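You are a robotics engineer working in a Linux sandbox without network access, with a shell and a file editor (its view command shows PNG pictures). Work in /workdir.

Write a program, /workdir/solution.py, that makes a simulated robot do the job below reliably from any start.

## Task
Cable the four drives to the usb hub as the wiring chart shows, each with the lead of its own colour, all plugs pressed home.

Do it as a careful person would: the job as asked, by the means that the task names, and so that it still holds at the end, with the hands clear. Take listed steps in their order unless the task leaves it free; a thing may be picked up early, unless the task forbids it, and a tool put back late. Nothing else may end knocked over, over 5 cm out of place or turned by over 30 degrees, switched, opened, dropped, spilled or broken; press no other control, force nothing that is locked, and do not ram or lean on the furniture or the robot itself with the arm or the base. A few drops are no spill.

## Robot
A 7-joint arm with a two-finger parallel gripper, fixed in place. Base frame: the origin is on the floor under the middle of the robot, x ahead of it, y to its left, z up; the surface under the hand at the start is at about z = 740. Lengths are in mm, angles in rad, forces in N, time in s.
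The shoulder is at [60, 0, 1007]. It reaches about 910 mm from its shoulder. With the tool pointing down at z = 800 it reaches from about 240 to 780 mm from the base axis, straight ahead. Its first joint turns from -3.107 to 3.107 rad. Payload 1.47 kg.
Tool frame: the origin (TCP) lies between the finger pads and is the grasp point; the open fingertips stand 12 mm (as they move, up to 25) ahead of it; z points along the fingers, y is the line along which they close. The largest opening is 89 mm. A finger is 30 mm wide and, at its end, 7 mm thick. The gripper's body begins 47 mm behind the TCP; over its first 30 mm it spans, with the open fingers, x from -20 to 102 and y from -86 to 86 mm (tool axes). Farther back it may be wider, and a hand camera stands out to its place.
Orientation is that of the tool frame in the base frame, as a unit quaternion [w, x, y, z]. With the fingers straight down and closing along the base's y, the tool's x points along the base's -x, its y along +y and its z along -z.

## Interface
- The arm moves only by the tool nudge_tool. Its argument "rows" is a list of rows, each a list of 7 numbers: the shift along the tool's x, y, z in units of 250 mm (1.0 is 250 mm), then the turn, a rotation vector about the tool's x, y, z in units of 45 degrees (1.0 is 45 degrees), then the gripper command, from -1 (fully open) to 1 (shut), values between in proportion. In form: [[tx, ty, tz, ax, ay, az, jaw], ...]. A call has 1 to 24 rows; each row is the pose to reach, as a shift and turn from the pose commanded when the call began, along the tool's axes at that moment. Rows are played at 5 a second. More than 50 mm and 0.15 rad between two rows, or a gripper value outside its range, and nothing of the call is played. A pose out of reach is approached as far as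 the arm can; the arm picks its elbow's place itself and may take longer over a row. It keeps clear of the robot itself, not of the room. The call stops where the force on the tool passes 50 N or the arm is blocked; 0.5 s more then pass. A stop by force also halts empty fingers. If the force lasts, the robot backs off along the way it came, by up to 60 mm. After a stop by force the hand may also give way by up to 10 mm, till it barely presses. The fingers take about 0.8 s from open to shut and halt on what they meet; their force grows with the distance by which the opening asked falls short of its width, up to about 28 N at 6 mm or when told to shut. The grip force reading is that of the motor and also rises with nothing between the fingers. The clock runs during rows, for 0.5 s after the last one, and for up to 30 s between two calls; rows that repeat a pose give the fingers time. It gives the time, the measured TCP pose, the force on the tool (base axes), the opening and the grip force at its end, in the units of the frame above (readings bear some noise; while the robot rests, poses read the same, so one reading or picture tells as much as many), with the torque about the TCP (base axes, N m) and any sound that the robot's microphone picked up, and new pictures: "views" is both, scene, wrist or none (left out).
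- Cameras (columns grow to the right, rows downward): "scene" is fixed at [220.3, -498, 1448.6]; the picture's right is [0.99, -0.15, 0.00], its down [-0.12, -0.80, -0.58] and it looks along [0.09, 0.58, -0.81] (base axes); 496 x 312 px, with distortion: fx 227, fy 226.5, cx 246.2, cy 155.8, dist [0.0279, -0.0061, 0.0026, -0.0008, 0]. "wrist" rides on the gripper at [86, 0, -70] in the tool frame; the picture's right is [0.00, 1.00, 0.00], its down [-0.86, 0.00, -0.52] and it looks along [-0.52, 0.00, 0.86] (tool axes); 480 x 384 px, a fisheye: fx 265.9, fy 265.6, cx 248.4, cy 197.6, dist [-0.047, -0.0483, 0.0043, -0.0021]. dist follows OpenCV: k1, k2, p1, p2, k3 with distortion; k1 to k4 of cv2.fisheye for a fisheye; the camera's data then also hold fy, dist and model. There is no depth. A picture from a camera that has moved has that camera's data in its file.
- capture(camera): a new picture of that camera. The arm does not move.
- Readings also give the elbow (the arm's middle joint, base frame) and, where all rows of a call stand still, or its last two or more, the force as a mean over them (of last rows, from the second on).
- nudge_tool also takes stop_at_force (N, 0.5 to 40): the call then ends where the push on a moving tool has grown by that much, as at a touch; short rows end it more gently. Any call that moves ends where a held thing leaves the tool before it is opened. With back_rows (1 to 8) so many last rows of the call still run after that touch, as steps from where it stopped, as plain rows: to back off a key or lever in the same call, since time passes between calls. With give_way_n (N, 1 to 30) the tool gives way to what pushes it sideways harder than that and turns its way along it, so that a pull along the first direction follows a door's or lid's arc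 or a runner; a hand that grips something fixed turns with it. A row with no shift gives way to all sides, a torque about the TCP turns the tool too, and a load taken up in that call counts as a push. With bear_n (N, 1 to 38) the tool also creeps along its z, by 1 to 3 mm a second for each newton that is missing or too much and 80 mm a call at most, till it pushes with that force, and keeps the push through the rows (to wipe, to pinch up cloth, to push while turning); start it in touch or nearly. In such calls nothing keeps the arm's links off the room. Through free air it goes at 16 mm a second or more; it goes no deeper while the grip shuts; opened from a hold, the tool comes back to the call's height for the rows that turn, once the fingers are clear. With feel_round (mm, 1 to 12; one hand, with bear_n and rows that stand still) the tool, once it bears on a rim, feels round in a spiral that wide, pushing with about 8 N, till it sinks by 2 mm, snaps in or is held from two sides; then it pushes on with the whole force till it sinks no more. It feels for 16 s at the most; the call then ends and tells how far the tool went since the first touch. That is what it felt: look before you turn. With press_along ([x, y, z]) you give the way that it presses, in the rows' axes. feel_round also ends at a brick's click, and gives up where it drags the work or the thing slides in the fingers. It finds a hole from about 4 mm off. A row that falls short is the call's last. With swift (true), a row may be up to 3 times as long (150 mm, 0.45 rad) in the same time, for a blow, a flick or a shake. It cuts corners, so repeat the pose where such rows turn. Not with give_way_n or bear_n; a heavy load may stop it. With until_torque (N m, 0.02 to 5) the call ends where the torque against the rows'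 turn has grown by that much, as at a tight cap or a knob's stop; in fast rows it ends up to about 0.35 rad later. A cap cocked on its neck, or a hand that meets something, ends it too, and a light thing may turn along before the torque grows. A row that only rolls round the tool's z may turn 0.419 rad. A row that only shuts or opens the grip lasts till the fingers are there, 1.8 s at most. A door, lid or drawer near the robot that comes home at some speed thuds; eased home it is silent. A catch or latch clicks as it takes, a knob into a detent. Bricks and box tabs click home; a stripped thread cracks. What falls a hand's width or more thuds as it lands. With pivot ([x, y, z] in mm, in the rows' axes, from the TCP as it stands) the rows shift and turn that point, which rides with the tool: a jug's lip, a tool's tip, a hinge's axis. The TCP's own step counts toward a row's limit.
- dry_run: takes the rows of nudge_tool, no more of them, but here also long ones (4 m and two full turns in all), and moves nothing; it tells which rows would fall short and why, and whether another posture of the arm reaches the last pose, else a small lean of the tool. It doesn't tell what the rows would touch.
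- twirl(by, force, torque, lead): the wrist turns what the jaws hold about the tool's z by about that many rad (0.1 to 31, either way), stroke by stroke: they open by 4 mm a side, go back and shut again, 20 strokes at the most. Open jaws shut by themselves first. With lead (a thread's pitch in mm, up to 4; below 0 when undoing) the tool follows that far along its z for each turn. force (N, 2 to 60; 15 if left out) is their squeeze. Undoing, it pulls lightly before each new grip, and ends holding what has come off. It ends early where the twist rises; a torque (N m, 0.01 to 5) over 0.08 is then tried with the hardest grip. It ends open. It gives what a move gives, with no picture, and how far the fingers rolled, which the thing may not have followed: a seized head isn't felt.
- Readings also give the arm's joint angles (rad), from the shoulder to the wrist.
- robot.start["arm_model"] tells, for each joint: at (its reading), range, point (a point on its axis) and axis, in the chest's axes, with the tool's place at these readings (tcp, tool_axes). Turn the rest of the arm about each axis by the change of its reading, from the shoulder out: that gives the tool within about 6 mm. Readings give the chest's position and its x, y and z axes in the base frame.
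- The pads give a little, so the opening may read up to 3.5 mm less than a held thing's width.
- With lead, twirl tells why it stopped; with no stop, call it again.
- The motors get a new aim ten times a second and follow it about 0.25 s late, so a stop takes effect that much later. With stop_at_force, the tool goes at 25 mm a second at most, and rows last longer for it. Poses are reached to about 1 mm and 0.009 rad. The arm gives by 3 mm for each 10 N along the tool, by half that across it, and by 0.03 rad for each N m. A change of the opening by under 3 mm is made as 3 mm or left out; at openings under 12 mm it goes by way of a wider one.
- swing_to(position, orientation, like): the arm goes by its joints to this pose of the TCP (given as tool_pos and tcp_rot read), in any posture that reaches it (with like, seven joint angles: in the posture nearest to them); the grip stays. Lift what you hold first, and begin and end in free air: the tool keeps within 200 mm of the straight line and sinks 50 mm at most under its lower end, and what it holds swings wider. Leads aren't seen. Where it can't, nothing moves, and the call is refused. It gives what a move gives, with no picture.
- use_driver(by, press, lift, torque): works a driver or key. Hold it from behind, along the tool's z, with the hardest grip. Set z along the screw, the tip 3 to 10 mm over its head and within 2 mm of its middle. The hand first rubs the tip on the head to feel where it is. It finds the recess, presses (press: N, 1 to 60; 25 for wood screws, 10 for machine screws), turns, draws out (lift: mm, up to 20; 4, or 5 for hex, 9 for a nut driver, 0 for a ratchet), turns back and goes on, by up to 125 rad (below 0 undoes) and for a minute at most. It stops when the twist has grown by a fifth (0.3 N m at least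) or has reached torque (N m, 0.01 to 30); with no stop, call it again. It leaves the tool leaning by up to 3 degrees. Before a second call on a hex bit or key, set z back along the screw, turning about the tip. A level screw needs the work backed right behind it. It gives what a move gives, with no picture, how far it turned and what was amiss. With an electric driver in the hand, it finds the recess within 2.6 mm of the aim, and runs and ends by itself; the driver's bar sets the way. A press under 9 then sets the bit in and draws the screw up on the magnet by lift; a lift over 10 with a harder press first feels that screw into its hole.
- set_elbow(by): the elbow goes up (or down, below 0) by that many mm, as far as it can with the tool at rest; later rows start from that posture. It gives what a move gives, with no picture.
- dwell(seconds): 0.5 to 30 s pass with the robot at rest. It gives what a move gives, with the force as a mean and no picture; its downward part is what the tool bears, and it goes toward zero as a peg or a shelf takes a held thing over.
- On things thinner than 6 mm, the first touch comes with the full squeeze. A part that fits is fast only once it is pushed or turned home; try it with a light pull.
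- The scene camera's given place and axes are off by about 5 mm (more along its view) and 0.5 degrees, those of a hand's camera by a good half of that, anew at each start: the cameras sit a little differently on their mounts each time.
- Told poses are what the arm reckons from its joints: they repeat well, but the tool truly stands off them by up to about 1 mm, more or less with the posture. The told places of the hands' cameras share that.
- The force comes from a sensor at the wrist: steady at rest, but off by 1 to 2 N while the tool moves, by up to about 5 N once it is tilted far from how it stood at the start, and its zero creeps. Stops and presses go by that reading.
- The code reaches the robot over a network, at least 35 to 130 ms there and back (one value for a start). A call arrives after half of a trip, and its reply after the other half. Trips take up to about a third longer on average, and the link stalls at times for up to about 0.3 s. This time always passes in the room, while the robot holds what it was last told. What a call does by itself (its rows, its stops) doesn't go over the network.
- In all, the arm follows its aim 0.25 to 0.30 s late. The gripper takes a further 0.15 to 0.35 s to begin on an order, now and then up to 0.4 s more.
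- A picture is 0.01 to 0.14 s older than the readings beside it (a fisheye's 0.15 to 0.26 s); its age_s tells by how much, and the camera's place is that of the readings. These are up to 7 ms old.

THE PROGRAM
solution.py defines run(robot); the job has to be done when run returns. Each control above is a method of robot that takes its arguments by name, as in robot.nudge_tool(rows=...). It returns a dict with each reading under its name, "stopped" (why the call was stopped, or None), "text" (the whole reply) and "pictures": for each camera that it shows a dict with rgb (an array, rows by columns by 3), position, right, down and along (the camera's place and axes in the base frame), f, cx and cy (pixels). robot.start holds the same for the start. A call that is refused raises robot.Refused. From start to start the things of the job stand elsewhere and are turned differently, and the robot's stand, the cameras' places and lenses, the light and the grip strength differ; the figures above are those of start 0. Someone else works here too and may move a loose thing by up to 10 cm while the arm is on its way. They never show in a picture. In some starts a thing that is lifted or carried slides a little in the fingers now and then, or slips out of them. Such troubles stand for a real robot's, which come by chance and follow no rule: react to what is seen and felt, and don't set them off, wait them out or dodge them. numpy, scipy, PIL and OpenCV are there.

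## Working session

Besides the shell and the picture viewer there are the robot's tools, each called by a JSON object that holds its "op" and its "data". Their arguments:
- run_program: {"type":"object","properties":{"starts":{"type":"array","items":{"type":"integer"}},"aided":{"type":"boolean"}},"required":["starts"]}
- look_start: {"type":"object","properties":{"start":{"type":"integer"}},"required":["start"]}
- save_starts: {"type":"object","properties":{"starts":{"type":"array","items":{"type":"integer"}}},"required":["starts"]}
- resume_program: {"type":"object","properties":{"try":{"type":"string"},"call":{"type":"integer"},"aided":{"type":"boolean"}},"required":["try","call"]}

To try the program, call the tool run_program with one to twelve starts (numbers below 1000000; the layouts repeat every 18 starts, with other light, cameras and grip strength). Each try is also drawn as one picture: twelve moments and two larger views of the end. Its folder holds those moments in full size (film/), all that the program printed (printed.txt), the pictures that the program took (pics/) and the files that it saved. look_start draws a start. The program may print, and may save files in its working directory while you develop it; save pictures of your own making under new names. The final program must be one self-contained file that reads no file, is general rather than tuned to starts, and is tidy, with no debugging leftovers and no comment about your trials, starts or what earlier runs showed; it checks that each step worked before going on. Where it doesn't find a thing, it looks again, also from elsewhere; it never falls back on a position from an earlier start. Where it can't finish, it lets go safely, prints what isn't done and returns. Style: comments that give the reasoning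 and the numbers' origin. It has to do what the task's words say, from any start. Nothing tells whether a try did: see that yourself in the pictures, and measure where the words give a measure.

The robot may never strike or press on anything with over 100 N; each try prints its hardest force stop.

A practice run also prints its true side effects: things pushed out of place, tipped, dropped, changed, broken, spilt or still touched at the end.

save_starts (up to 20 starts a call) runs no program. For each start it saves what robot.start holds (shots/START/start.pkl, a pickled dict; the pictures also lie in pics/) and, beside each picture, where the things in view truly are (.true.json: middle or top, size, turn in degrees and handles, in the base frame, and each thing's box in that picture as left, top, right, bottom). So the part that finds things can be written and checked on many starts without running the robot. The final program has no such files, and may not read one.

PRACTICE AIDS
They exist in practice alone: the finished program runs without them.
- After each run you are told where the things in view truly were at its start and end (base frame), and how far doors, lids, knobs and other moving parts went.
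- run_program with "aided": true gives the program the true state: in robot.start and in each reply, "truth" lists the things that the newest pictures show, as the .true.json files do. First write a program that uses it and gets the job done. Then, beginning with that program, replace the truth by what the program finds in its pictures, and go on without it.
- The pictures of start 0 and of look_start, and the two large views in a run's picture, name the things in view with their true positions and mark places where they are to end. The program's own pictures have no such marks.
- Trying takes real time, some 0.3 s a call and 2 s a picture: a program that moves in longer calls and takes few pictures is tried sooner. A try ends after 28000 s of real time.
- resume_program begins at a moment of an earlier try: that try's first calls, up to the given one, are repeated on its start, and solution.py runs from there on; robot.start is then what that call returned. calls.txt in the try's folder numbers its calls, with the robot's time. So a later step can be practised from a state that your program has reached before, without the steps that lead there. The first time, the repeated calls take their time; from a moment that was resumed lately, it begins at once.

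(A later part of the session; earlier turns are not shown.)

```bash
cd /workdir && cat src/c_bench.py
```

```text
# ---------------------------------------------------------------- what is on the table

def sight_ports(view, row, indices, reach):
    """{index: place} of those ports of a row that the view shows clearly within `reach`."""
    _, row = find_ports(view, row, indices, reach, [0])
    seen = {}
    for i in indices:
        port = port_pose(row, i)
        score, place = peak(port_map(view, port, 2.5, 0.25), 0.25)
        if score > 0.55 and np.abs(place).max() < 2.3:      # plain surfaces and print score under 0.4
            seen[i] = port.at(place)
    return seen


def calibrate(views, rows):
    """Fit the camera's mount and the two rows of ports to views from several sides. Gives these
    and the median miss in pixels."""
    sightings = [(view, name, sight_ports(view, row, range(4), 12)) for view in views for name, row in rows.items()]
    sightings = [(view, name, list(seen), view.project(list(seen.values()))) for view, name, seen in sightings if seen]
    if len(sightings) < 6:
        raise Trouble("too few ports were seen to calibrate the camera")

    def rows_of(x):
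        return {name: Pose.flat(row.p + [*x[6 + 3 * k:8 + 3 * k], 0], heading_of(row.x) + x[8 + 3 * k] / 100)
                for k, (name, row) in enumerate(rows.items())}

    def misses(x):
        now = rows_of(x)
        for view in views:
            view.remount(x[:6])
        gaps = [view.project(now[name].p + np.outer(PORT_X[indices], now[name].x)) - pixels
                for view, name, indices, pixels in sightings]
        return np.r_[np.concatenate(gaps).ravel(), x[:6] / [10, 10, 10, 20, 20, 20]]    # told: a few mm, mrad

    fit = least_squares(misses, np.zeros(12), loss="soft_l1", f_scale=0.5)
    return fit.x[:6], rows_of(fit.x), float(np.median(np.abs(misses(fit.x)[:-6])))


def blobs(view, colour, radius):
    """Rays to the middles of the colour's patches that a disc of `radius` pixels fits in."""
    mask = view.paint[..., colour] > 0.5
    if view.alike is not None:
        mask &= ~view.alike[..., colour]
    core = cv2.distanceTransform(mask.astype(np.uint8), cv2.DIST_L2, 5) >= radius
    _, _, _, middles = cv2.connectedComponentsWithStats(cv2.dilate(core.astype(np.uint8), np.ones((3, 3))))
    return view.rays(middles[1:])


def crossings(views, colour, radius, miss):
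    """Places where rays to the colour's patches in two views pass within `miss` of each other."""
    found = []
    for (a, rays_a), (b, rays_b) in itertools.combinations([(v.pose.p, blobs(v, colour, radius(v))) for v in views], 2):
        for u, v in itertools.product(rays_a, rays_b):
            s, t = np.linalg.lstsq(np.column_stack([u, -v]), b - a, rcond=None)[0]
            apart = np.linalg.norm(a + s * u - b - t * v)
            if apart < miss and min(s, t) > 60:
                found.append((apart, (a + s * u + b + t * v) / 2))
    return [place for _, place in sorted(found, key=lambda f: f[0])]


def read_chart(views, bank):
    """The chart's box, and for each colour the index of its hub port. Each colour's line runs from
    a square (the drive) down to a tab, which stands over the number of its port."""
    tabs, squares = [], []
    for colour in range(4):
        marks = [p for p in crossings(views, colour, lambda view: 3.3, 4)
                 if bank.local(p)[1] > 140 and abs(bank.local(p)[0]) < 280 and bank.local(p)[2] > -55]
        if len(marks) < 2:
            raise Trouble(f"the chart's {COLOURS[colour]} line was not seen")
        tabs.append(min(marks, key=lambda p: p[2]))
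        squares.append(max(marks, key=lambda p: p[2]))
    tabs, squares = np.array(tabs), np.array(squares)
    across = np.linalg.svd((tabs - tabs.mean(axis=0)) * [1, 1, 0])[2][0]
    across *= np.sign(across @ bank.x)
    normal = unit(np.cross(across, np.median(squares, axis=0) - np.median(tabs, axis=0)))
    sheet = Pose(tabs.mean(axis=0), np.column_stack([across, np.cross(normal, across), normal]))
    digits = [digit_picture(d, 36, 2.0, 20, 24) for d in (1, 2, 3, 4)]      # 36 mm high, 31 under the tabs
    likeness = np.array([[max(cv2.matchTemplate(view.flatten(view.grey, Pose(tab - 31 * sheet.y, sheet.R), 30, 34, 2.0),
                                                digit, cv2.TM_CCOEFF_NORMED).max() for view in views)
                          for digit in digits] for tab in tabs])
    ports = max(itertools.permutations(range(4)), key=lambda order: likeness[range(4), order].sum())
    if likeness[range(4), ports].min() < 0.4 or np.ptp(tabs[:, 2]) > 25:
        raise Trouble("the chart's numbers could not be read")
    DBG('chart', likeness.round(2).tolist(), sheet.p, sheet.y)
    return Box((-240, -85, -10), (180, 245, 0), sheet), list(ports)         # the board, from the tabs' middle


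def outline_distance(view, plug, pixels):
    """How far (in pixels) each pixel lies outside the outline of the plug's coloured parts: its
    body, and its neck, which tapers into the first, still straight piece of cable."""
    spots = view.project(plug.at(np.vstack([PLUG_BODY.corners(), PLUG_TAIL + [NECK, 0, 0], PLUG_TAIL - [NECK, 0, 0]])))
    hull = spots[cv2.convexHull(spots[:8].astype(np.float32), returnPoints=False)[:, 0]]
    outward = unit(np.roll(hull, -1, axis=0) - hull)[:, ::-1] * [1, -1]
    to_body = (outward @ pixels.T - (outward * hull).sum(axis=1, keepdims=True)).max(axis=0)
    a, along = spots[8], spots[9] - spots[8]
    share = np.clip((pixels - a) @ along / (along @ along + 1e-9), 0, 1)
    radius = np.interp(share, [0, 0.6], [3.2, CABLE_RADIUS]) / view.pixel_size(plug.at(PLUG_TAIL))
    return np.minimum(to_body, np.hypot(*(pixels - a - np.outer(share, along)).T) - radius)


@dataclasses.dataclass(order=True)
class Match:
    """A plug's pose, with its mean overlap in the views that show it. The greater is the better."""
    overlap: float
    views: int
    plug: Pose = dataclasses.field(compare=False)


class PlugFit:
    """Matches a plug's outline to the paint round one place in several views."""

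    def __init__(self, views, colour, place):
        self.windows = []
        for view in views:
            size = view.pixel_size(place)
            offsets = ticks(30 / size, max(1, int(1.2 / size)))
            pixels = np.rint(view.project(place)) + np.stack(np.meshgrid(offsets, offsets), axis=-1).reshape(-1, 2)
            pixels = pixels[((pixels >= 0) & (pixels < view.grey.shape[::-1])).all(axis=1)]
            column, row = pixels.astype(int).T
            paint = view.paint[row, column, colour]
            covered = (paint < 0.5) & np.delete(view.cable[row, column], colour, axis=1).any(axis=1)
            telling = ((view.depth[row, column] > np.linalg.norm(place - view.pose.p))
                       & ~view.alike[row, column, colour] & ~covered)
            if telling.sum() > 0.15 * len(offsets) ** 2:
                self.windows.append((view, pixels[telling], paint[telling]))

    def _outside(self, plug, bloat):
        return [outline_distance(view, plug, pixels) - bloat for view, pixels, _ in self.windows]

    @staticmethod
    def _drawn(outside):
        return np.clip(0.5 - outside / 2.5, 0, 1)

    def overlaps(self, plug, bloat=0.0):
        """Shared area over joint area, for each view that has either. Paint that lies over 5 mm
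        off is taken for the lead's own cable."""
        shares = []
        for outside, (view, _, paint) in zip(self._outside(plug, bloat), self.windows):
            drawn, paint = self._drawn(outside), paint * (outside < 5 / view.pixel_size(plug.p))
            joint = np.maximum(drawn, paint).sum()
            if joint > 60:
                shares.append(np.minimum(drawn, paint).sum() / joint)
        return shares or [0.0]

    def score(self, plug):
        return np.mean(self.overlaps(plug))

    def nearest(self, plug):
        """The pose, or one shifted and turned on the level where the plug has plainly moved."""
        if self.score(plug) > 0.6:
            return plug
        middle, turned = plug.at(PLUG_MIDDLE), [turn(UP * angle) @ plug.R for angle in ticks(0.6, 0.3)]
        return max((Pose(middle + [x, y, 0] - R @ PLUG_MIDDLE, R) for x in ticks(15, 5) for y in ticks(15, 5) for R in turned),
                   key=self.score)

    def refine(self, plug, shifts, turns, ground=None):
        """The best Match from shifting along and turning about the given base directions, with the
        plug resting on the height `ground` if that is given. The last unknown is the blur's
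        bloating of the paint."""
        middle = plug.at(PLUG_MIDDLE)
        shifts, turns = np.reshape(shifts, (-1, 3)), np.reshape(turns, (-1, 3))

        def moved(x):
            R = turn(x[len(shifts):-1] @ turns / 15) @ plug.R
            return Pose(middle + x[:len(shifts)] @ shifts - R @ PLUG_MIDDLE, R)

        def misses(x):
            gaps = [self._drawn(outside) - paint for outside, (_, _, paint) in zip(self._outside(moved(x), x[-1]), self.windows)]
            floating = 0 if ground is None else lowest(moved(x)) - ground
            return np.concatenate([*gaps, 0.1 * x[:-1], [1.5 * x[-1], 6 * floating]])

        x = least_squares(misses, np.zeros(len(shifts) + len(turns) + 1), max_nfev=15, ftol=2e-3, x_scale=3.0).x
        overlaps = self.overlaps(moved(x), np.clip(x[-1], -1.5, 1.5))
        return Match(np.mean(overlaps), len(overlaps), moved(x))


def tail_to_cable(views, colour, plug):
    """The plug, turned round if the cable leaves at its other end."""
    def cable_behind(pose):
        points = pose.at([(-x, 0, 0) for x in np.arange(PLUG_LENGTH - 4, PLUG_LENGTH + 14, 2)])
        sights = [view.lookup(points) for view in views]
        return (sum((view.cable[row, column, colour] & seen).sum() for view, (row, column, seen) in zip(views, sights))
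                / (1 + sum(seen.sum() for _, _, seen in sights)))

    return max(plug, Pose(plug.at(2 * PLUG_MIDDLE), plug.R * [-1, -1, 1]), key=cable_behind)


def lowest(plug):
    return plug.at(PLUG_CORNERS)[:, 2].min()


def plug_at(middle, heading, dip=0.0, roll=0.0):
    R = Rotation.from_euler("ZYX", [heading, dip, roll]).as_matrix()
    return Pose(middle - R @ PLUG_MIDDLE, R)


class Bench:
    """What is known of the table and the things on it."""

    def __init__(self, rows):
        self.rows = rows                            # "hub", "bank": the pose of its row of ports
        self.table = rows["hub"].p[2] - HUB_SIZE[2]
        self.port_of = {}                           # "hub", "bank": for each colour its port's index
        self.chart = None
        self.seated = set()                         # (colour, row name)
        self.cables = [np.zeros((0, 3)) for _ in COLOURS]
        self.plugs = [[] for _ in COLOURS]          # the loose ones

    @property
    def site(self):
        """Axes on the table under the hub's ports: x to the right, y away from the robot."""
        hub, bank = self.rows["hub"], self.rows["bank"]
        return Pose.flat([*hub.p[:2], self.table], heading_of(hub.x + bank.x))

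    def port(self, colour, name):
        return port_pose(self.rows[name], self.port_of[name][colour])

    def drive(self, index):
        w, d, h = DRIVE_SIZE
        return Box((-w / 2, BANK_MIDDLE - d / 2, -h), (w / 2, BANK_MIDDLE + d / 2, 0), port_pose(self.rows["bank"], index))

    def housings(self):
        (w, d, h), (rack_w, rack_d, rack_h) = HUB_SIZE, RACK_SIZE
        return [Box((-w / 2, HUB_MIDDLE - d / 2, -h), (w / 2, HUB_MIDDLE + d / 2, 0), self.rows["hub"]),
                Box((-rack_w / 2, BANK_MIDDLE - rack_d / 2, -DRIVE_SIZE[2]),
                    (rack_w / 2, BANK_MIDDLE + rack_d / 2, rack_h - DRIVE_SIZE[2]), self.rows["bank"])]

    def solids(self):
        half = np.array([PLUG_THICK, PLUG_WIDTH]) / 2
        plugs = [Box((*-half, 0), (*half, BODY + NECK), self.port(*seat)) for seat in self.seated]
        return self.housings() + [self.drive(i) for i in range(4)] + plugs + ([self.chart] if self.chart else [])

    def room(self, points):
        """Distance from each point to the nearest solid thing (the table aside), or to the ends of
        the stretch of table that the outlooks cover."""
        return np.min([490 - np.abs(self.site.local(points)[..., 0])] + [box.distance(points) for box in self.solids()], axis=0)

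    def ground(self, point):
        """Height of the surface under a point."""
        tops = [box.pose.p[2] for box in [self.housings()[0]] + [self.drive(i) for i in range(4)]
                if box.distance(np.array([*point[:2], box.pose.p[2] - 5])) < 0]
        return max([self.table] + tops)

    def read_drives(self, view):
        """Which drive has which colour."""
        shares = np.array([view.flatten(view.paint, self.drive(i).pose.shifted(self.rows["bank"].y * 20), 6, 10, 1.0)
                           .mean(axis=(0, 1)) for i in range(4)])
        self.port_of["bank"] = shares.argmax(axis=0).tolist()
        if sorted(self.port_of["bank"]) != [0, 1, 2, 3]:
            raise Trouble("the drives' colours could not be told apart")

    def shade(self, view, tool, gap):
        """Note in the view how far each pixel sees (depth), and where a drive or the chart has the
        colour of a lead (alike)."""
        height, width = view.grey.shape
        grid = np.stack(np.meshgrid(np.arange(0.5, width, 2), np.arange(0.5, height, 2)), axis=-1)
        rays = view.rays(grid.reshape(-1, 2))

        def reach(boxes, grown):
            ranges = np.min([box.range_from(view.pose.p, rays, grown) for box in boxes], axis=0)
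            return np.minimum(ranges, 1e4).astype(np.float32)

        def whole(values):
            return cv2.resize(values.reshape(grid.shape[:2]), (width, height), interpolation=cv2.INTER_NEAREST)

        hand = [Box((-20, -60, -100), (20, 60, -47), tool)]
        for side, (thick, end) in itertools.product((-1, 1), ((7.5, FINGER_TIP), (12, 4), (22, -16), (45, -28))):
            inner, outer = sorted((side * gap / 2, side * (gap / 2 + thick)))
            hand.append(Box((-FINGER_HALF, inner, -50), (FINGER_HALF, outer, end), tool))
        drives = [reach([self.drive(i)], 2.5) for i in self.port_of["bank"]]
        chart = reach([self.chart], 0)
        depth = np.min([reach(hand, 1) - 8, reach(self.housings(), 1), chart, *drives], axis=0) + 8
        view.depth = whole(depth * (rays @ view.pose.z > np.cos(0.98)))
        view.alike = np.stack([whole(np.minimum(drive, chart)) < 1e3 for drive in drives], axis=-1)

    def update(self, views):
        for name in self.rows:
            self.follow_row(views, name)
        self.seated = {seat for seat in self.seated if not self.seen_empty(views, *seat)}
        self.cables = [self.trace_cable(views, colour) for colour in range(4)]
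        self.plugs = [self.find_plugs(views, colour) for colour in range(4)]

    def seen_empty(self, views, colour, name):
        """A plug paints its port's mouth over. On a drive, blur tints even an empty one."""
        port = self.port(colour, name)
        paints = [view.flatten(view.paint, port, 1, 2, 1.0).max(axis=2).min() for view in views if view.lookup(port.p)[2]]
        return len(paints) >= 3 and np.median(paints) < (0.1 if name == "hub" else 0.65)

    def follow_row(self, views, name):
        """Find a row again by its free ports, searching widely if it has been moved."""
        def sightings(row):
            return [entry for view in views for entry in sight_ports(view, row, free, 12).items()]

        row, free = self.rows[name], [i for c, i in enumerate(self.port_of[name]) if (c, name) not in self.seated]
        if not free:
            return
        seen = sightings(row)
        finder = find_hub if name == "hub" else find_bank
        above = sorted(views, key=lambda view: np.linalg.norm((view.pose.p - row.p)[:2]))[:2]
        score, found = max((finder(view, row, 130, range(-30, 31, 3)) for view in above), key=lambda f: f[0])
        if score > max(0.5, *(finder(view, row, 9, [0])[0] + 0.1 for view in above)):
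            _, found = find_ports(above[0], found, free, 15, range(-6, 7))
            DBG('  searched', name, row.local(found.p), len(seen), len(sightings(found)))
            if len(sightings(found)) >= len(seen):
                row, seen = found, sightings(found)
        if len(seen) < 2:
            return

        def moved(x):
            return Pose.flat(row.p + [x[0], x[1], 0], heading_of(row.x) + x[2] / 100)

        def misses(x):
            return np.r_[np.ravel([port_pose(moved(x), i).p - place for i, place in seen]), x * [0.1, 0.1, 0.4]]

        self.rows[name] = moved(least_squares(misses, np.zeros(3), loss="soft_l1", f_scale=0.5).x)

    def trace_cable(self, views, colour):
        """Points of a lead. Each of its pixels is tried at all heights; a height holds where no
        other view sees bare ground there and at least one sees the lead too."""
        heights = self.table + np.arange(CABLE_RADIUS, 250, 2.5)
        masks = [view.cable[..., colour] & ~view.alike[..., colour] & (view.depth > 140) for view in views]
        anything = [cv2.dilate(view.cable.any(axis=2).astype(np.uint8), np.ones((3, 3))) > 0 for view in views]
        found = [np.zeros((0, 3))]
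        for view, mask in zip(views, masks):
            inward = cv2.distanceTransform(mask.astype(np.uint8), cv2.DIST_L2, 3)
            spine = np.argwhere((inward > 1.2) & (inward >= cv2.dilate(inward, np.ones((3, 3)))))
            rays = view.rays(spine[::1 + len(spine) // 400, ::-1])
            rays = rays[rays[:, 2] < -0.3]
            ranges = (heights - view.pose.p[2]) / rays[:, 2:]
            points = view.pose.p + rays[:, None] * ranges[..., None]
            votes = np.where(ranges > 60, 0, -9)
            for other, own, any_colour in zip(views, masks, anything):
                if other is not view:
                    row, column, seen = other.lookup(points)
                    votes += seen * (own[row, column] - 9 * ~any_colour[row, column])
            best = (votes == votes.max(axis=1, keepdims=True)) & (votes > 0)
            first, last = best.argmax(axis=1), len(heights) - 1 - best[:, ::-1].argmax(axis=1)
            lying = best[:, 0] | best[:, 1]
            sure = best.any(axis=1) & (lying | (last - first <= 8))
            found.append(points[np.arange(len(rays)), np.where(lying, 0, (first + last) // 2)][sure])
        points = np.vstack(found)
        return points[cKDTree(points).query_ball_point(points, 6.0, return_length=True) >= 6]    # no stray specks

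    def resting(self, plug):
        return lowest(plug) < self.ground(plug.p) + 1

    def settle(self, fit, plug):
        """Refine a plug's pose. The pictures' depth is unsure and they hardly show a roll, so the
        plug is taken as resting squarely on the ground, and further as lying flat, unless that fits
        them clearly worse."""
        free = fit.refine(plug, np.eye(3), np.eye(3))
        ground = self.ground(free.plug.p)
        if lowest(free.plug) > ground + 12:
            return free
        middle, heading, dip = free.plug.at(PLUG_MIDDLE), heading_of(free.plug.x), np.arcsin(-free.plug.x[2])
        simple = max(fit.refine(plug_at(middle, heading, dip, roll), np.eye(3), [UP, level(heading + np.pi / 2)], ground)
                     for roll in (0, np.pi / 2))
        if simple.plug.x[2] > -0.15:
            flat = fit.refine(plug_at([*middle[:2], ground + PLUG_THICK / 2], heading), np.eye(3)[:2], UP)
            simple = flat if flat.overlap > simple.overlap - 0.05 else simple
        return simple if simple.overlap > free.overlap - 0.07 or lowest(free.plug) < ground - 1 else free

    def find_plugs(self, views, colour):
        """The loose plugs of one colour that the views show, the surest first."""
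        def radius(view):                           # wider than the cable, thinner than a plug
            return 3.0 * view.focal[0] / (1.15 * (view.pose.p[2] - self.table))

        places = crossings(views, colour, radius, 7)
        for view in views:
            places += [view.pose.p + ray * (self.table + 5 - view.pose.p[2]) / ray[2]
                       for ray in blobs(view, colour, radius(view)) if ray[2] < -0.3]
        taken = [self.port(c, name).p + UP * z for c, name in self.seated if c == colour for z in (10, 28)]
        tried, found = list(taken), []
        for place in places:
            x, y, z = self.site.local(place)
            if abs(x) > 420 or not -250 < y < 420 or z < -60 or any(np.linalg.norm(place - p) < 14 for p in tried):
                continue
            fit = PlugFit(views, colour, place)
            starts = [max((plug_at(place, heading, dip, roll) for heading in np.radians(range(0, 360, 30))), key=fit.score)
                      for dip, roll in ((0, 0), (0, 1.5), (0.6, 0), (1.2, 0))]
            if max(map(fit.score, starts)) < 0.4:
                continue
            match = max(fit.refine(start, np.eye(3), np.eye(3)) for start in (starts[0], max(starts[1:], key=fit.score)))
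            if match.overlap > 0.5:
                match = self.settle(fit, tail_to_cable(views, colour, match.plug))
            tried.append(place)
            fresh = all(np.linalg.norm(match.plug.at(PLUG_MIDDLE) - p) > 14 for p in taken)
            if fresh and match.views >= (2 if self.resting(match.plug) else 3) and match.overlap > 0.64:
                found.append((match.overlap + 0.05 * match.views, match.plug))
                taken.append(match.plug.at(PLUG_MIDDLE))
            DBG2('  plug?', COLOURS[colour], self.site.local(place), round(match.overlap, 2), match.views)
        return [plug for _, plug in sorted(found, key=lambda f: -f[0])]
```

```bash
cd /workdir && cat src/d_arm.py src/e_plan.py
```

```text
# ---------------------------------------------------------------- the arm

class Kinematics:
    """The told arm model, for many postures at once. It chooses postures and foresees the way
    between them; the robot's own, finer model then meets the poses."""

    def __init__(self, start):
        model = start["arm_model"]
        chest = Pose(start["chest position"], np.transpose(start["chest axes"]))
        self.rest, self.range = np.array(model["at"]), np.array(model["range"])
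        self.points, self.axes = chest.at(model["point"]), unit(model["axis"]) @ chest.R.T
        self.tool = chest @ Pose(model["tcp"], np.transpose(model["tool_axes"]))
        self.shoulder = self.points[0]
        self.crosses = [np.cross(np.eye(3), axis) for axis in self.axes]

    def forward(self, q):
        """TCP, tool axes, joint points and joint axes for each row of joint angles."""
        R, shift = np.tile(np.eye(3), (len(q), 1, 1)), np.zeros((len(q), 3))
        points, axes = [], []
        for point, axis, cross, angle in zip(self.points, self.axes, self.crosses, (q - self.rest).T):
            points.append(R @ point + shift)
            axes.append(R @ axis)
            angle = angle[:, None, None]
            R = R @ (np.eye(3) + np.sin(angle) * cross + (1 - np.cos(angle)) * (cross @ cross))
            shift = points[-1] - R @ point
        return R @ self.tool.p + shift, R @ self.tool.R, np.stack(points, 1), np.stack(axes, 1)

    def solve(self, p, R, q, rounds=45):
        """Damped least squares from q. The spare joint keeps the elbow up, the wrist unflipped
        and all joints off their ends. Gives the postures and whether each is good."""
        q = np.array(q, float)
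        for i in range(rounds):
            now_p, now_R, points, axes = self.forward(q)
            error = np.hstack([(p - now_p) / 300, Rotation.from_matrix(R @ now_R.transpose(0, 2, 1)).as_rotvec()])
            Jt = np.concatenate([np.cross(axes, now_p[:, None] - points) / 300, axes], axis=2)
            J = Jt.transpose(0, 2, 1)
            wish = 0.8 * (np.clip(q, self.range[:, 0] + 0.45, self.range[:, 1] - 0.45) - q)
            wish = (wish - q * [0, 0, 0.12, 0, 0.08, 0, 0]) * (i < rounds - 8)
            rest = error[..., None] - J @ wish[..., None]
            step = wish + (Jt @ np.linalg.solve(J @ Jt + 2e-3 * np.eye(6), rest))[..., 0]
            q += step * np.minimum(1, 0.35 / (np.abs(step).max(axis=1, keepdims=True) + 1e-9))
        inside = ((q > self.range[:, 0] + 0.15) & (q < self.range[:, 1] - 0.15)).all(axis=1)
        # The elbow must be neither stretched nor folded up.
        return q, inside & (np.linalg.norm(error, axis=1) < 0.005) & (np.abs(q[:, 3] - 1.75) < 1)

    def postures(self, poses):
        """The best posture for each pose and how awkward it is (inf where there is none)."""
        p, R = np.array([pose.p for pose in poses]), np.array([pose.R for pose in poses])
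        bearing = np.arctan2(*(p - self.shoulder).T[1::-1])
        roll = wrap(bearing - np.arctan2(R[:, 0, 1], -R[:, 1, 1]))
        seeds = np.tile([0, 0.1, 0, 2.0, 0, 0.9, 0], (len(p), 1))
        seeds[:, 0], seeds[:, 6] = bearing, roll
        # With the camera toward the robot the last joint is near one end or the other: try both.
        twice = np.flatnonzero(np.abs(roll) > 2.4)
        other = seeds[twice]
        other[:, 6] -= 2 * np.pi * np.sign(other[:, 6])
        which = np.r_[np.arange(len(p)), twice]
        q, good = self.solve(p[which], R[which], np.vstack([seeds, other]))
        tight = np.abs(np.clip(q, self.range[:, 0] + 0.45, self.range[:, 1] - 0.45) - q).sum(axis=1)
        elbow = np.abs(np.clip(q[:, 3], 1.2, 2.5) - q[:, 3])
        cost = np.where(good, 0.5 * q[:, 2] ** 2 + 0.3 * q[:, 4] ** 2 + 4 * tight + 3 * elbow, np.inf)
        for k, i in enumerate(twice, len(p)):
            if cost[k] < cost[i]:
                q[i], cost[i] = q[k], cost[k]
        return q[:len(p)], cost[:len(p)]

    def stations(self, start, end, slack, depth=3):
        """(pose, posture) pairs after `start` up to `end`, so close together that going by the
        joints keeps the TCP within `slack` of the straight line."""
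        between, middle = (start[1] + end[1])[None] / 2, (start[0].p + end[0].p) / 2
        p, R, _, _ = self.forward(between)
        if depth == 0 or np.linalg.norm((p[0] - middle) * [1, 1, 1.5]) < slack:
            return [end]
        q, good = self.solve(middle[None], R, between, rounds=8)
        if not good[0]:
            return [end]
        halt = (Pose(middle, R[0]), q[0])
        return self.stations(start, halt, slack, depth - 1) + self.stations(halt, end, slack, depth - 1)


class Arm:
    """The robot's controls in base-frame terms, with its newest readings. Rows count from the
    pose last commanded, `aim`, which under load lies well beyond the measured `pose`."""

    def __init__(self, robot):
        self.robot = robot
        self.jaw = -1.0
        self.snapped = False
        self._read(robot.start, None)

    def _read(self, reply, aim):
        w, *xyz = reply["tcp_rot"]
        self.pose = Pose(reply["tool_pos"], Rotation.from_quat([*xyz, w]).as_matrix())
        self.aim = self.pose if aim is None or reply["stopped"] else aim
        self.joints = np.array(reply["joint angles"])
        self.force = np.array(reply["force"])
        self.gap = reply["finger_gap"]
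        self.snapped |= any(word in str(reply.get("heard")) for word in ("snap", "click"))
        return reply["stopped"]

    def _call(self, control, aim, **arguments):
        try:
            return self._read(control(**arguments), aim)
        except self.robot.Refused as refusal:
            raise Trouble(f"the robot refused a move: {refusal}") from None

    def follow(self, poses, **options):
        """One row for each pose; gives why the call was stopped, or None."""
        steps = [self.aim.inverse() @ pose for pose in poses]
        rows = [np.r_[step.p / 250, Rotation.from_matrix(step.R).as_rotvec() / (np.pi / 4), self.jaw].tolist()
                for step in steps]
        return self._call(self.robot.nudge_tool, poses[-1], rows=rows, **options)

    def move(self, goal, step=20.0, **options):
        """A straight move in rows of `step` mm."""
        shift, twist = goal.p - self.aim.p, Rotation.from_matrix(goal.R @ self.aim.R.T).as_rotvec()
        count = int(np.clip(np.ceil(max(np.linalg.norm(shift) / step, np.linalg.norm(twist) / 0.11)), 1, 24))
        return self.follow([Pose(self.aim.p + share * shift, turn(share * twist) @ self.aim.R)
                            for share in np.arange(1, count + 1) / count], **options)

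    def shift(self, by, step=20.0, **options):
        return self.move(self.aim.shifted(by), step, **options)

    def reach(self, goal):
        """A short move, with a correction where the joints' friction leaves the tool off the goal."""
        self.move(goal, step=8)
        for _ in range(2):
            if np.linalg.norm(self.pose.p - goal.p) > 0.5:
                self.shift(0.5 * (goal.p - self.pose.p))

    def touch(self, by, step=1.2):
        """Creep till something is felt; gives whether it was."""
        return bool(self.shift(by, step, stop_at_force=2))

    def push(self, force, free, line, floor):
        """Push down in steps, up to `force` over the reading `free` till a snap is heard or the
        height `floor` is reached. The arm gives sideways too, so each step steers the tool back
        under the point `line`."""
        for _ in range(14):
            missing = force - (self.force - free)[2]
            if self.snapped or missing < 1.5 or self.pose.p[2] < floor:
                break
            if self.shift([*np.clip(0.6 * (line - self.pose.p)[:2], -1, 1), -min(4.5, GIVE * missing)], step=1.5):
                break

    def ease(self):
        """Stop pushing."""
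        self.move(self.pose, step=8)

    def swing(self, goal, posture):
        x, y, z, w = Rotation.from_matrix(goal.R).as_quat().tolist()
        return self._call(self.robot.swing_to, goal, position=goal.p.tolist(), orientation=[w, x, y, z], like=posture.tolist())

    def grip(self, gap):
        self.jaw = float(np.clip(1 - 2 * gap / FULL_GAP, -1, 1))
        return self.follow([self.aim] * 2)


# ---------------------------------------------------------------- planning

class Hold:
    """One way of holding a plug. `tool` is the hand's pose in the plug's axes. `roll` (quarter
    turns) picks the face that the hand comes from, and the fingers lean toward the tip by `lean`
    degrees. They take either the body, with their lowest corner level with its far face, or the
    neck, with that corner `depth` past the axis. The body slips at about 27 N, which some ports
    need and more; held by the neck, the plug bears on the fingers with its shoulders."""

    def __init__(self, lean, depth, camera_ahead, roll):
        self.lean, self.by_neck, self.camera_ahead, self.roll = lean, depth is not None, camera_ahead, roll
        self.width, height = (PLUG_THICK, PLUG_WIDTH) if roll % 2 else (PLUG_WIDTH, PLUG_THICK)
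        self.opening = self.width + GRASP_PLAY
        along, rise = FINGER_HALF * np.cos(np.radians(lean)), FINGER_HALF * abs(np.sin(np.radians(lean)))
        self.cost = 0.01 * abs(lean - 50) + roll % 2
        if not camera_ahead:                        # it sees the plug from behind, the worse the more it leans
            self.cost += 1 + 0.08 * max(lean, 0)
        if self.by_neck:
            def front(level_):                      # how far the fingertips reach forward up to a level
                return along * min((level_ + depth) / (rise + 1e-9) - 1, 1)

            self.width, back = NECK_WIDTH, SHELL + BODY + 1.5 + front(height / 2)
            self.contact = PLUG_LENGTH - back + front(0)
            self.cost += 0.2 * (NECK - self.contact)
        else:
            # The lowest corner is on the body, and the shell stays free to enter a port.
            back = max(SHELL + 1 + along, 28 - along) if lean >= 0 else 16 + along
            depth, self.contact = height / 2 - TIP_CLEARANCE, BODY
            self.cost += 3
        R = leaning(0, lean) if camera_ahead else leaning(np.pi, -lean)
        fingertips = np.array([-back, 0, rise - depth])
        self.tool = Pose(np.zeros(3), turn([roll * np.pi / 2, 0, 0])) @ Pose(fingertips - FINGER_TIP * R[:, 2], R)
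        self.plug = self.tool.inverse()
        self.name = f"{'N' if self.by_neck else 'B'}{lean}/{depth:.0f}{'a' if camera_ahead else 'b'}{roll}"   # DBG
    def __repr__(self): return self.name   # DBG


# Lean and depth: the deeper holds of the neck are for a plug whose cable has raised its tail.
HOLD_SHAPES = ([(lean, None) for lean in (-40, -20, 0, 15, 30, 40, 50)]
               + [(0, 3.8), (45, 3.8), (52, 3.8), (58, 3.8), (48, 8), (58, 8), (68, 8),
                  (15, 12), (30, 17.5), (45, 21), (60, 23.5)])
HOLDS = [hold for hold in (Hold(*shape, camera_ahead, roll) for shape in HOLD_SHAPES
                           for camera_ahead in (True, False) for roll in range(4)) if hold.contact > 3.4]


class Stand:
    """A pose of the hand, with the arm's posture for it and how risky it is."""

    def __init__(self, pose, posture, cost=0.0):
        self.pose, self.posture, self.cost = pose, posture, cost


def standing(port, way=1):
    """A plug with its tip on a port's mouth; `way` (1 or -1) says which way round."""
    return Pose(port.p, np.column_stack([-UP, way * port.y, way * port.x]))


def stand_off(tool, distance=55):
    """Where the hand comes from to take a plug."""
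    return tool.shifted(unit(UP - 2 * tool.z) * distance)


def bend_of(plug):
    """Where the stiff cable can first be taken as bent."""
    return plug.at(PLUG_TAIL - [25, 0, 0])


class Planner:
    """Weighs poses and ways by how near they bring the arm to what is on the bench."""

    def __init__(self, kinematics, bench):
        self.kinematics, self.bench = kinematics, bench
        self.dice = np.random.default_rng(0)

    def _balls(self, postures, gap):
        """The hand's, wrist's and forearm's balls from the TCP, for each posture, and their radii."""
        p, R, joints, _ = self.kinematics.forward(postures)
        hand = hand_balls(gap)
        links = np.stack([joints[:, 5] + share * (joints[:, 3] - joints[:, 5]) for share in (0, 0.3, 0.6, 1)], axis=1)
        return (np.concatenate([hand[:, :3] @ R.transpose(0, 2, 1), links - p[:, None]], axis=1),
                np.r_[hand[:, 3], 60, 60, 70, 70])

    def _gaps(self, centres, radii):
        """How far balls are from solid things, from the table and from cables."""
        cables = cKDTree(np.vstack(self.bench.cables)).query(centres, distance_upper_bound=70)[0]
        return self.bench.room(centres) - radii, centres[..., 2] - self.bench.table - radii, cables - radii

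    def weigh(self, poses, gap, cable_cost=0.006):
        """A Stand for each pose; its cost is infinite where the arm cannot be there."""
        if not poses:
            return []
        postures, cost = self.kinematics.postures(poses)
        offsets, radii = self._balls(postures, gap)
        solid, table, cable = self._gaps(np.array([pose.p for pose in poses])[:, None] + offsets, radii)
        fingers = np.minimum(solid, table + 5)[:, :FINGER_BALLS].min(axis=1)    # they may touch the table
        rest = np.minimum(solid, table)[:, FINGER_BALLS:].min(axis=1)
        cost += 0.3 * np.maximum(4 - fingers, 0) + 0.1 * np.maximum(15 - rest, 0)
        cost += cable_cost * np.maximum(6 - cable[:, FINGER_BALLS:], 0).sum(axis=1)
        cost[(fingers < -0.5) | (rest < 4)] = np.inf
        return [Stand(*entry) for entry in zip(poses, postures, cost)]

    @staticmethod
    def least(stands):
        stand = min(stands, key=lambda s: s.cost)
        if not np.isfinite(stand.cost):
            raise Trouble("a pose is out of reach")
        return stand

    def beside(self, stand, pose):
        """The Stand for a pose near that of `stand`."""
        postures, _ = self.kinematics.solve(pose.p[None], pose.R[None], stand.posture[None], rounds=12)
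        return Stand(pose, postures[0])

    def grasps(self, plug, colour):
        """{hold: stand} for the holds in which the plug can be taken where it is."""
        holds = [hold for hold in HOLDS if (plug @ hold.tool).z[2] < -0.2 and abs((plug @ hold.tool).y[2]) < 0.75
                 and self.headroom(plug @ hold.tool, hold.opening, plug) > (-0.5 if hold.by_neck else -5)]
        own = Box((-PLUG_LENGTH - 60, -15, -15), (5, 15, 15), plug)
        strays = np.vstack([points[own.distance(points) > 0] if c == colour else points
                            for c, points in enumerate(self.bench.cables)])
        found = {}
        for gap in sorted({hold.opening for hold in holds}):
            kind = [hold for hold in holds if hold.opening == gap]
            tools = [self.off_ground(plug @ hold.tool, gap, plug) for hold in kind]
            stands = self.weigh(tools + [stand_off(tool) for tool in tools], gap, 0.025)    # a pushed cable moves its plug
            for hold, stand, before in zip(kind, stands, stands[len(kind):]):
                jaws = Box((-FINGER_HALF, -gap / 2 - 7, -20), (FINGER_HALF, gap / 2 + 7, FINGER_TIP), stand.pose)
                pinched = min(0.3 * np.sum(jaws.distance(strays) < CABLE_RADIUS), 4)
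                stand.cost = max(stand.cost, before.cost) + pinched + 0.5 * (stand.pose.p - (plug @ hold.tool).p)[2]
                if np.isfinite(stand.cost):
                    found[hold] = stand
        return found

    def off_ground(self, tool, gap, plug):
        """The pose, raised as far as is needed to keep the fingers off what lies under the plug."""
        return tool.shifted(UP * max(0, TIP_CLEARANCE - self.headroom(tool, gap, plug)))

    def headroom(self, tool, gap, plug):
        tips = Box((-FINGER_HALF, -gap / 2 - 7, 0), (FINGER_HALF, gap / 2 + 7, FINGER_TIP), tool)
        return tips.corners()[:, 2].min() - self.bench.ground(plug.p)

    def winding(self, start, end, hold, anchor):
        """The cost of how far the cable, which runs to `anchor`, is wound round the hand once the
        plug has been carried from one stand to another."""
        sides = self.kinematics.forward(np.linspace(start.posture, end.posture, 8))[1][:, :, 1]
        backs = np.cross(sides, UP if hold.camera_ahead else -UP)
        leads = (anchor - np.linspace(start.pose.p, end.pose.p, 8)) * [1, 1, 0]
        angle = abs(np.unwrap(np.arctan2((leads * sides).sum(axis=1), (leads * backs).sum(axis=1)))[-1])
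        return 0.3 * angle + 2 * max(0, angle - 1.7) ** 2

    def insertions(self, grasps, port, anchor):
        """(cost, hold, stand at the port) for the holds that can set the plug into a port, best first."""
        pairs = list(itertools.product(grasps, (1, -1)))
        tools = [standing(port, way).shifted(-UP * SHELL) @ hold.tool for hold, way in pairs]
        found = []
        for (hold, _), stand in zip(pairs, self.weigh(tools, 12)):
            if stand.pose.z[2] < 0.05 and np.isfinite(stand.cost):
                cost = hold.cost + grasps[hold].cost + stand.cost + self.winding(grasps[hold], stand, hold, anchor)
                found.append((cost, hold, Stand(stand.pose.shifted(UP * SHELL), stand.posture)))
        return sorted(found, key=lambda f: f[0])

    def route(self, start, end, gap, hold=None, anchor=None, pull_cost=1.0):
        """Stands that lead from `start` to `end` over two corners, which are found by trying many.
        A held plug should stay within the cable's reach of `anchor`."""
        postures = np.linspace(start.posture, end.posture, 21)
        axes = self.kinematics.forward(postures)[1]
        offsets, radii = self._balls(postures, gap)
        keep = np.r_[0:FINGER_BALLS:3, FINGER_BALLS:len(radii)]
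        offsets, radii = offsets[:, keep], radii[keep]
        if hold:
            offsets = np.concatenate([offsets, hold.plug.at([[-5, 0, 0], PLUG_MIDDLE]) @ axes.transpose(0, 2, 1)], axis=1)
            radii = np.r_[radii, 8, 9]
        ends = np.array([[*start.pose.p, 0], [*end.pose.p, 20]])        # place, and index of the posture

        def costs(corners):
            knots = np.concatenate([np.broadcast_to(ends[:1], (len(corners), 1, 4)), corners,
                                    np.broadcast_to(ends[1:], (len(corners), 1, 4))], axis=1)
            legs = np.diff(knots, axis=1)
            way = (knots[:, :-1, None] + legs[:, :, None] * np.linspace(0.125, 1, 8)[:, None]).reshape(len(knots), -1, 4)
            strides = np.repeat(np.linalg.norm(legs * [1, 1, 1, 6], axis=2), 8, axis=1) / 8
            turned = np.rint(way[..., 3]).astype(int)
            solid, table, cable = self._gaps(way[:, :, None, :3] + offsets[turned], radii)
            room = np.minimum(solid, table).min(axis=2)
            cost = 0.3 + 0.05 * np.maximum(22 - room, 0) ** 2 + 0.03 * np.maximum(15 - cable, 0).sum(axis=2)
            cost = (cost * strides).sum(axis=1) + 500 * np.maximum(6 - room.min(axis=1), 0)
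            if anchor is not None:
                lead = way[..., :3] + (axes @ bend_of(hold.plug))[turned] - anchor
                swept = self._gaps(anchor + lead[:, :, None] * np.array([0.3, 0.5, 0.7, 0.9])[:, None], 0)[2]
                cost += (0.03 * np.maximum(22 - swept, 0).sum(axis=2) * strides).sum(axis=1)
                span = np.linalg.norm(lead, axis=2)
                cost += pull_cost * np.maximum(span.max(axis=1) - np.maximum(CABLE_REACH, span[:, -1]), 0) ** 2
            return cost, room.min(axis=1)

        straight = np.linspace(*ends, 4)[1:3]
        if costs(straight[None])[0][0] < 0.3 * np.linalg.norm((ends[1] - ends[0]) * [1, 1, 1, 6]) + 5:
            return [end]
        tries = np.array([straight] + [[[*ends[0, :2], z, 0], [*ends[1, :2], z, 20]]
                                       for z in self.bench.table + np.arange(80, 360, 30)])
        for spread in (70, 50, 30, 15):
            tries = np.concatenate([tries, tries[self.dice.integers(len(tries), size=60)]
                                    + self.dice.normal(size=(60, 2, 4)) * spread * [1, 1, 0.7, 0.1]])
            tries[..., 3] = np.sort(np.clip(np.rint(tries[..., 3]), 0, 20))
            tries = tries[np.argsort(costs(tries)[0])[:6]]
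        for corners, room in zip(tries, costs(tries)[1]):
            turned = corners[:, 3].astype(int)
            solved, good = self.kinematics.solve(corners[:, :3], axes[turned], postures[turned], rounds=16)
            if good.all() and room > 0:
                DBG('  route', self.bench.site.local(corners[:, :3]).round().tolist(), turned, round(room), costs(corners[None])[0].round())
                return [Stand(Pose(p, R), q) for p, R, q in zip(corners[:, :3], axes[turned], solved)] + [end]
        raise Trouble("no free way was found for the arm")

    def staging(self, colour, grasps, port, anchor):
        """Where to lay a plug down so that it can then be taken for a port: (cost, hold, stand), or
        None. `grasps` are those that can take it now."""
        site = self.bench.site
        others = cKDTree(np.vstack([points for c, points in enumerate(self.bench.cables) if c != colour])[:, :2])
        places = []
        for x, y, heading in itertools.product(range(-240, 241, 20), range(-40, 221, 20), np.radians(range(0, 360, 20))):
            if abs(x) >= 140:                       # beside the hub and the drives, where the leads lay
                plug = plug_at(site.at([x, y, PLUG_THICK / 2]), heading_of(site.x) + heading)
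                reach = bend_of(plug) - anchor
                kink = abs(wrap(heading_of(plug.x) - heading_of(reach)))         # it would spring back from that
                slack = CABLE_REACH - np.linalg.norm(reach)
                if slack > 0 and kink < 1.2:
                    crowd = max(0, 40 - others.query(plug.at(PLUG_MIDDLE)[:2])[0])
                    places.append((0.08 * crowd + kink ** 2 + 0.01 * slack, plug))
        places.sort(key=lambda place: place[0])
        holds = [hold for hold in grasps if not hold.by_neck]
        found = []
        for cost, plug in places[:150:3]:
            later = self.insertions(self.grasps(plug, colour), port, anchor)
            tools = [plug @ Pose(UP * (PLUG_WIDTH - PLUG_THICK) / 2 * (hold.roll % 2), turn([-hold.roll * np.pi / 2, 0, 0]))
                     @ hold.tool for hold in holds if later]
            found += [(cost + grasps[hold].cost + stand.cost + self.winding(grasps[hold], stand, hold, anchor)
                       + 0.01 * abs(hold.lean) + later[0][0], hold, stand)
                      for hold, stand in zip(holds, self.weigh(tools, PLUG_WIDTH + GRASP_PLAY)) if np.isfinite(stand.cost)]
        return min(found, key=lambda f: f[0], default=None)
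```

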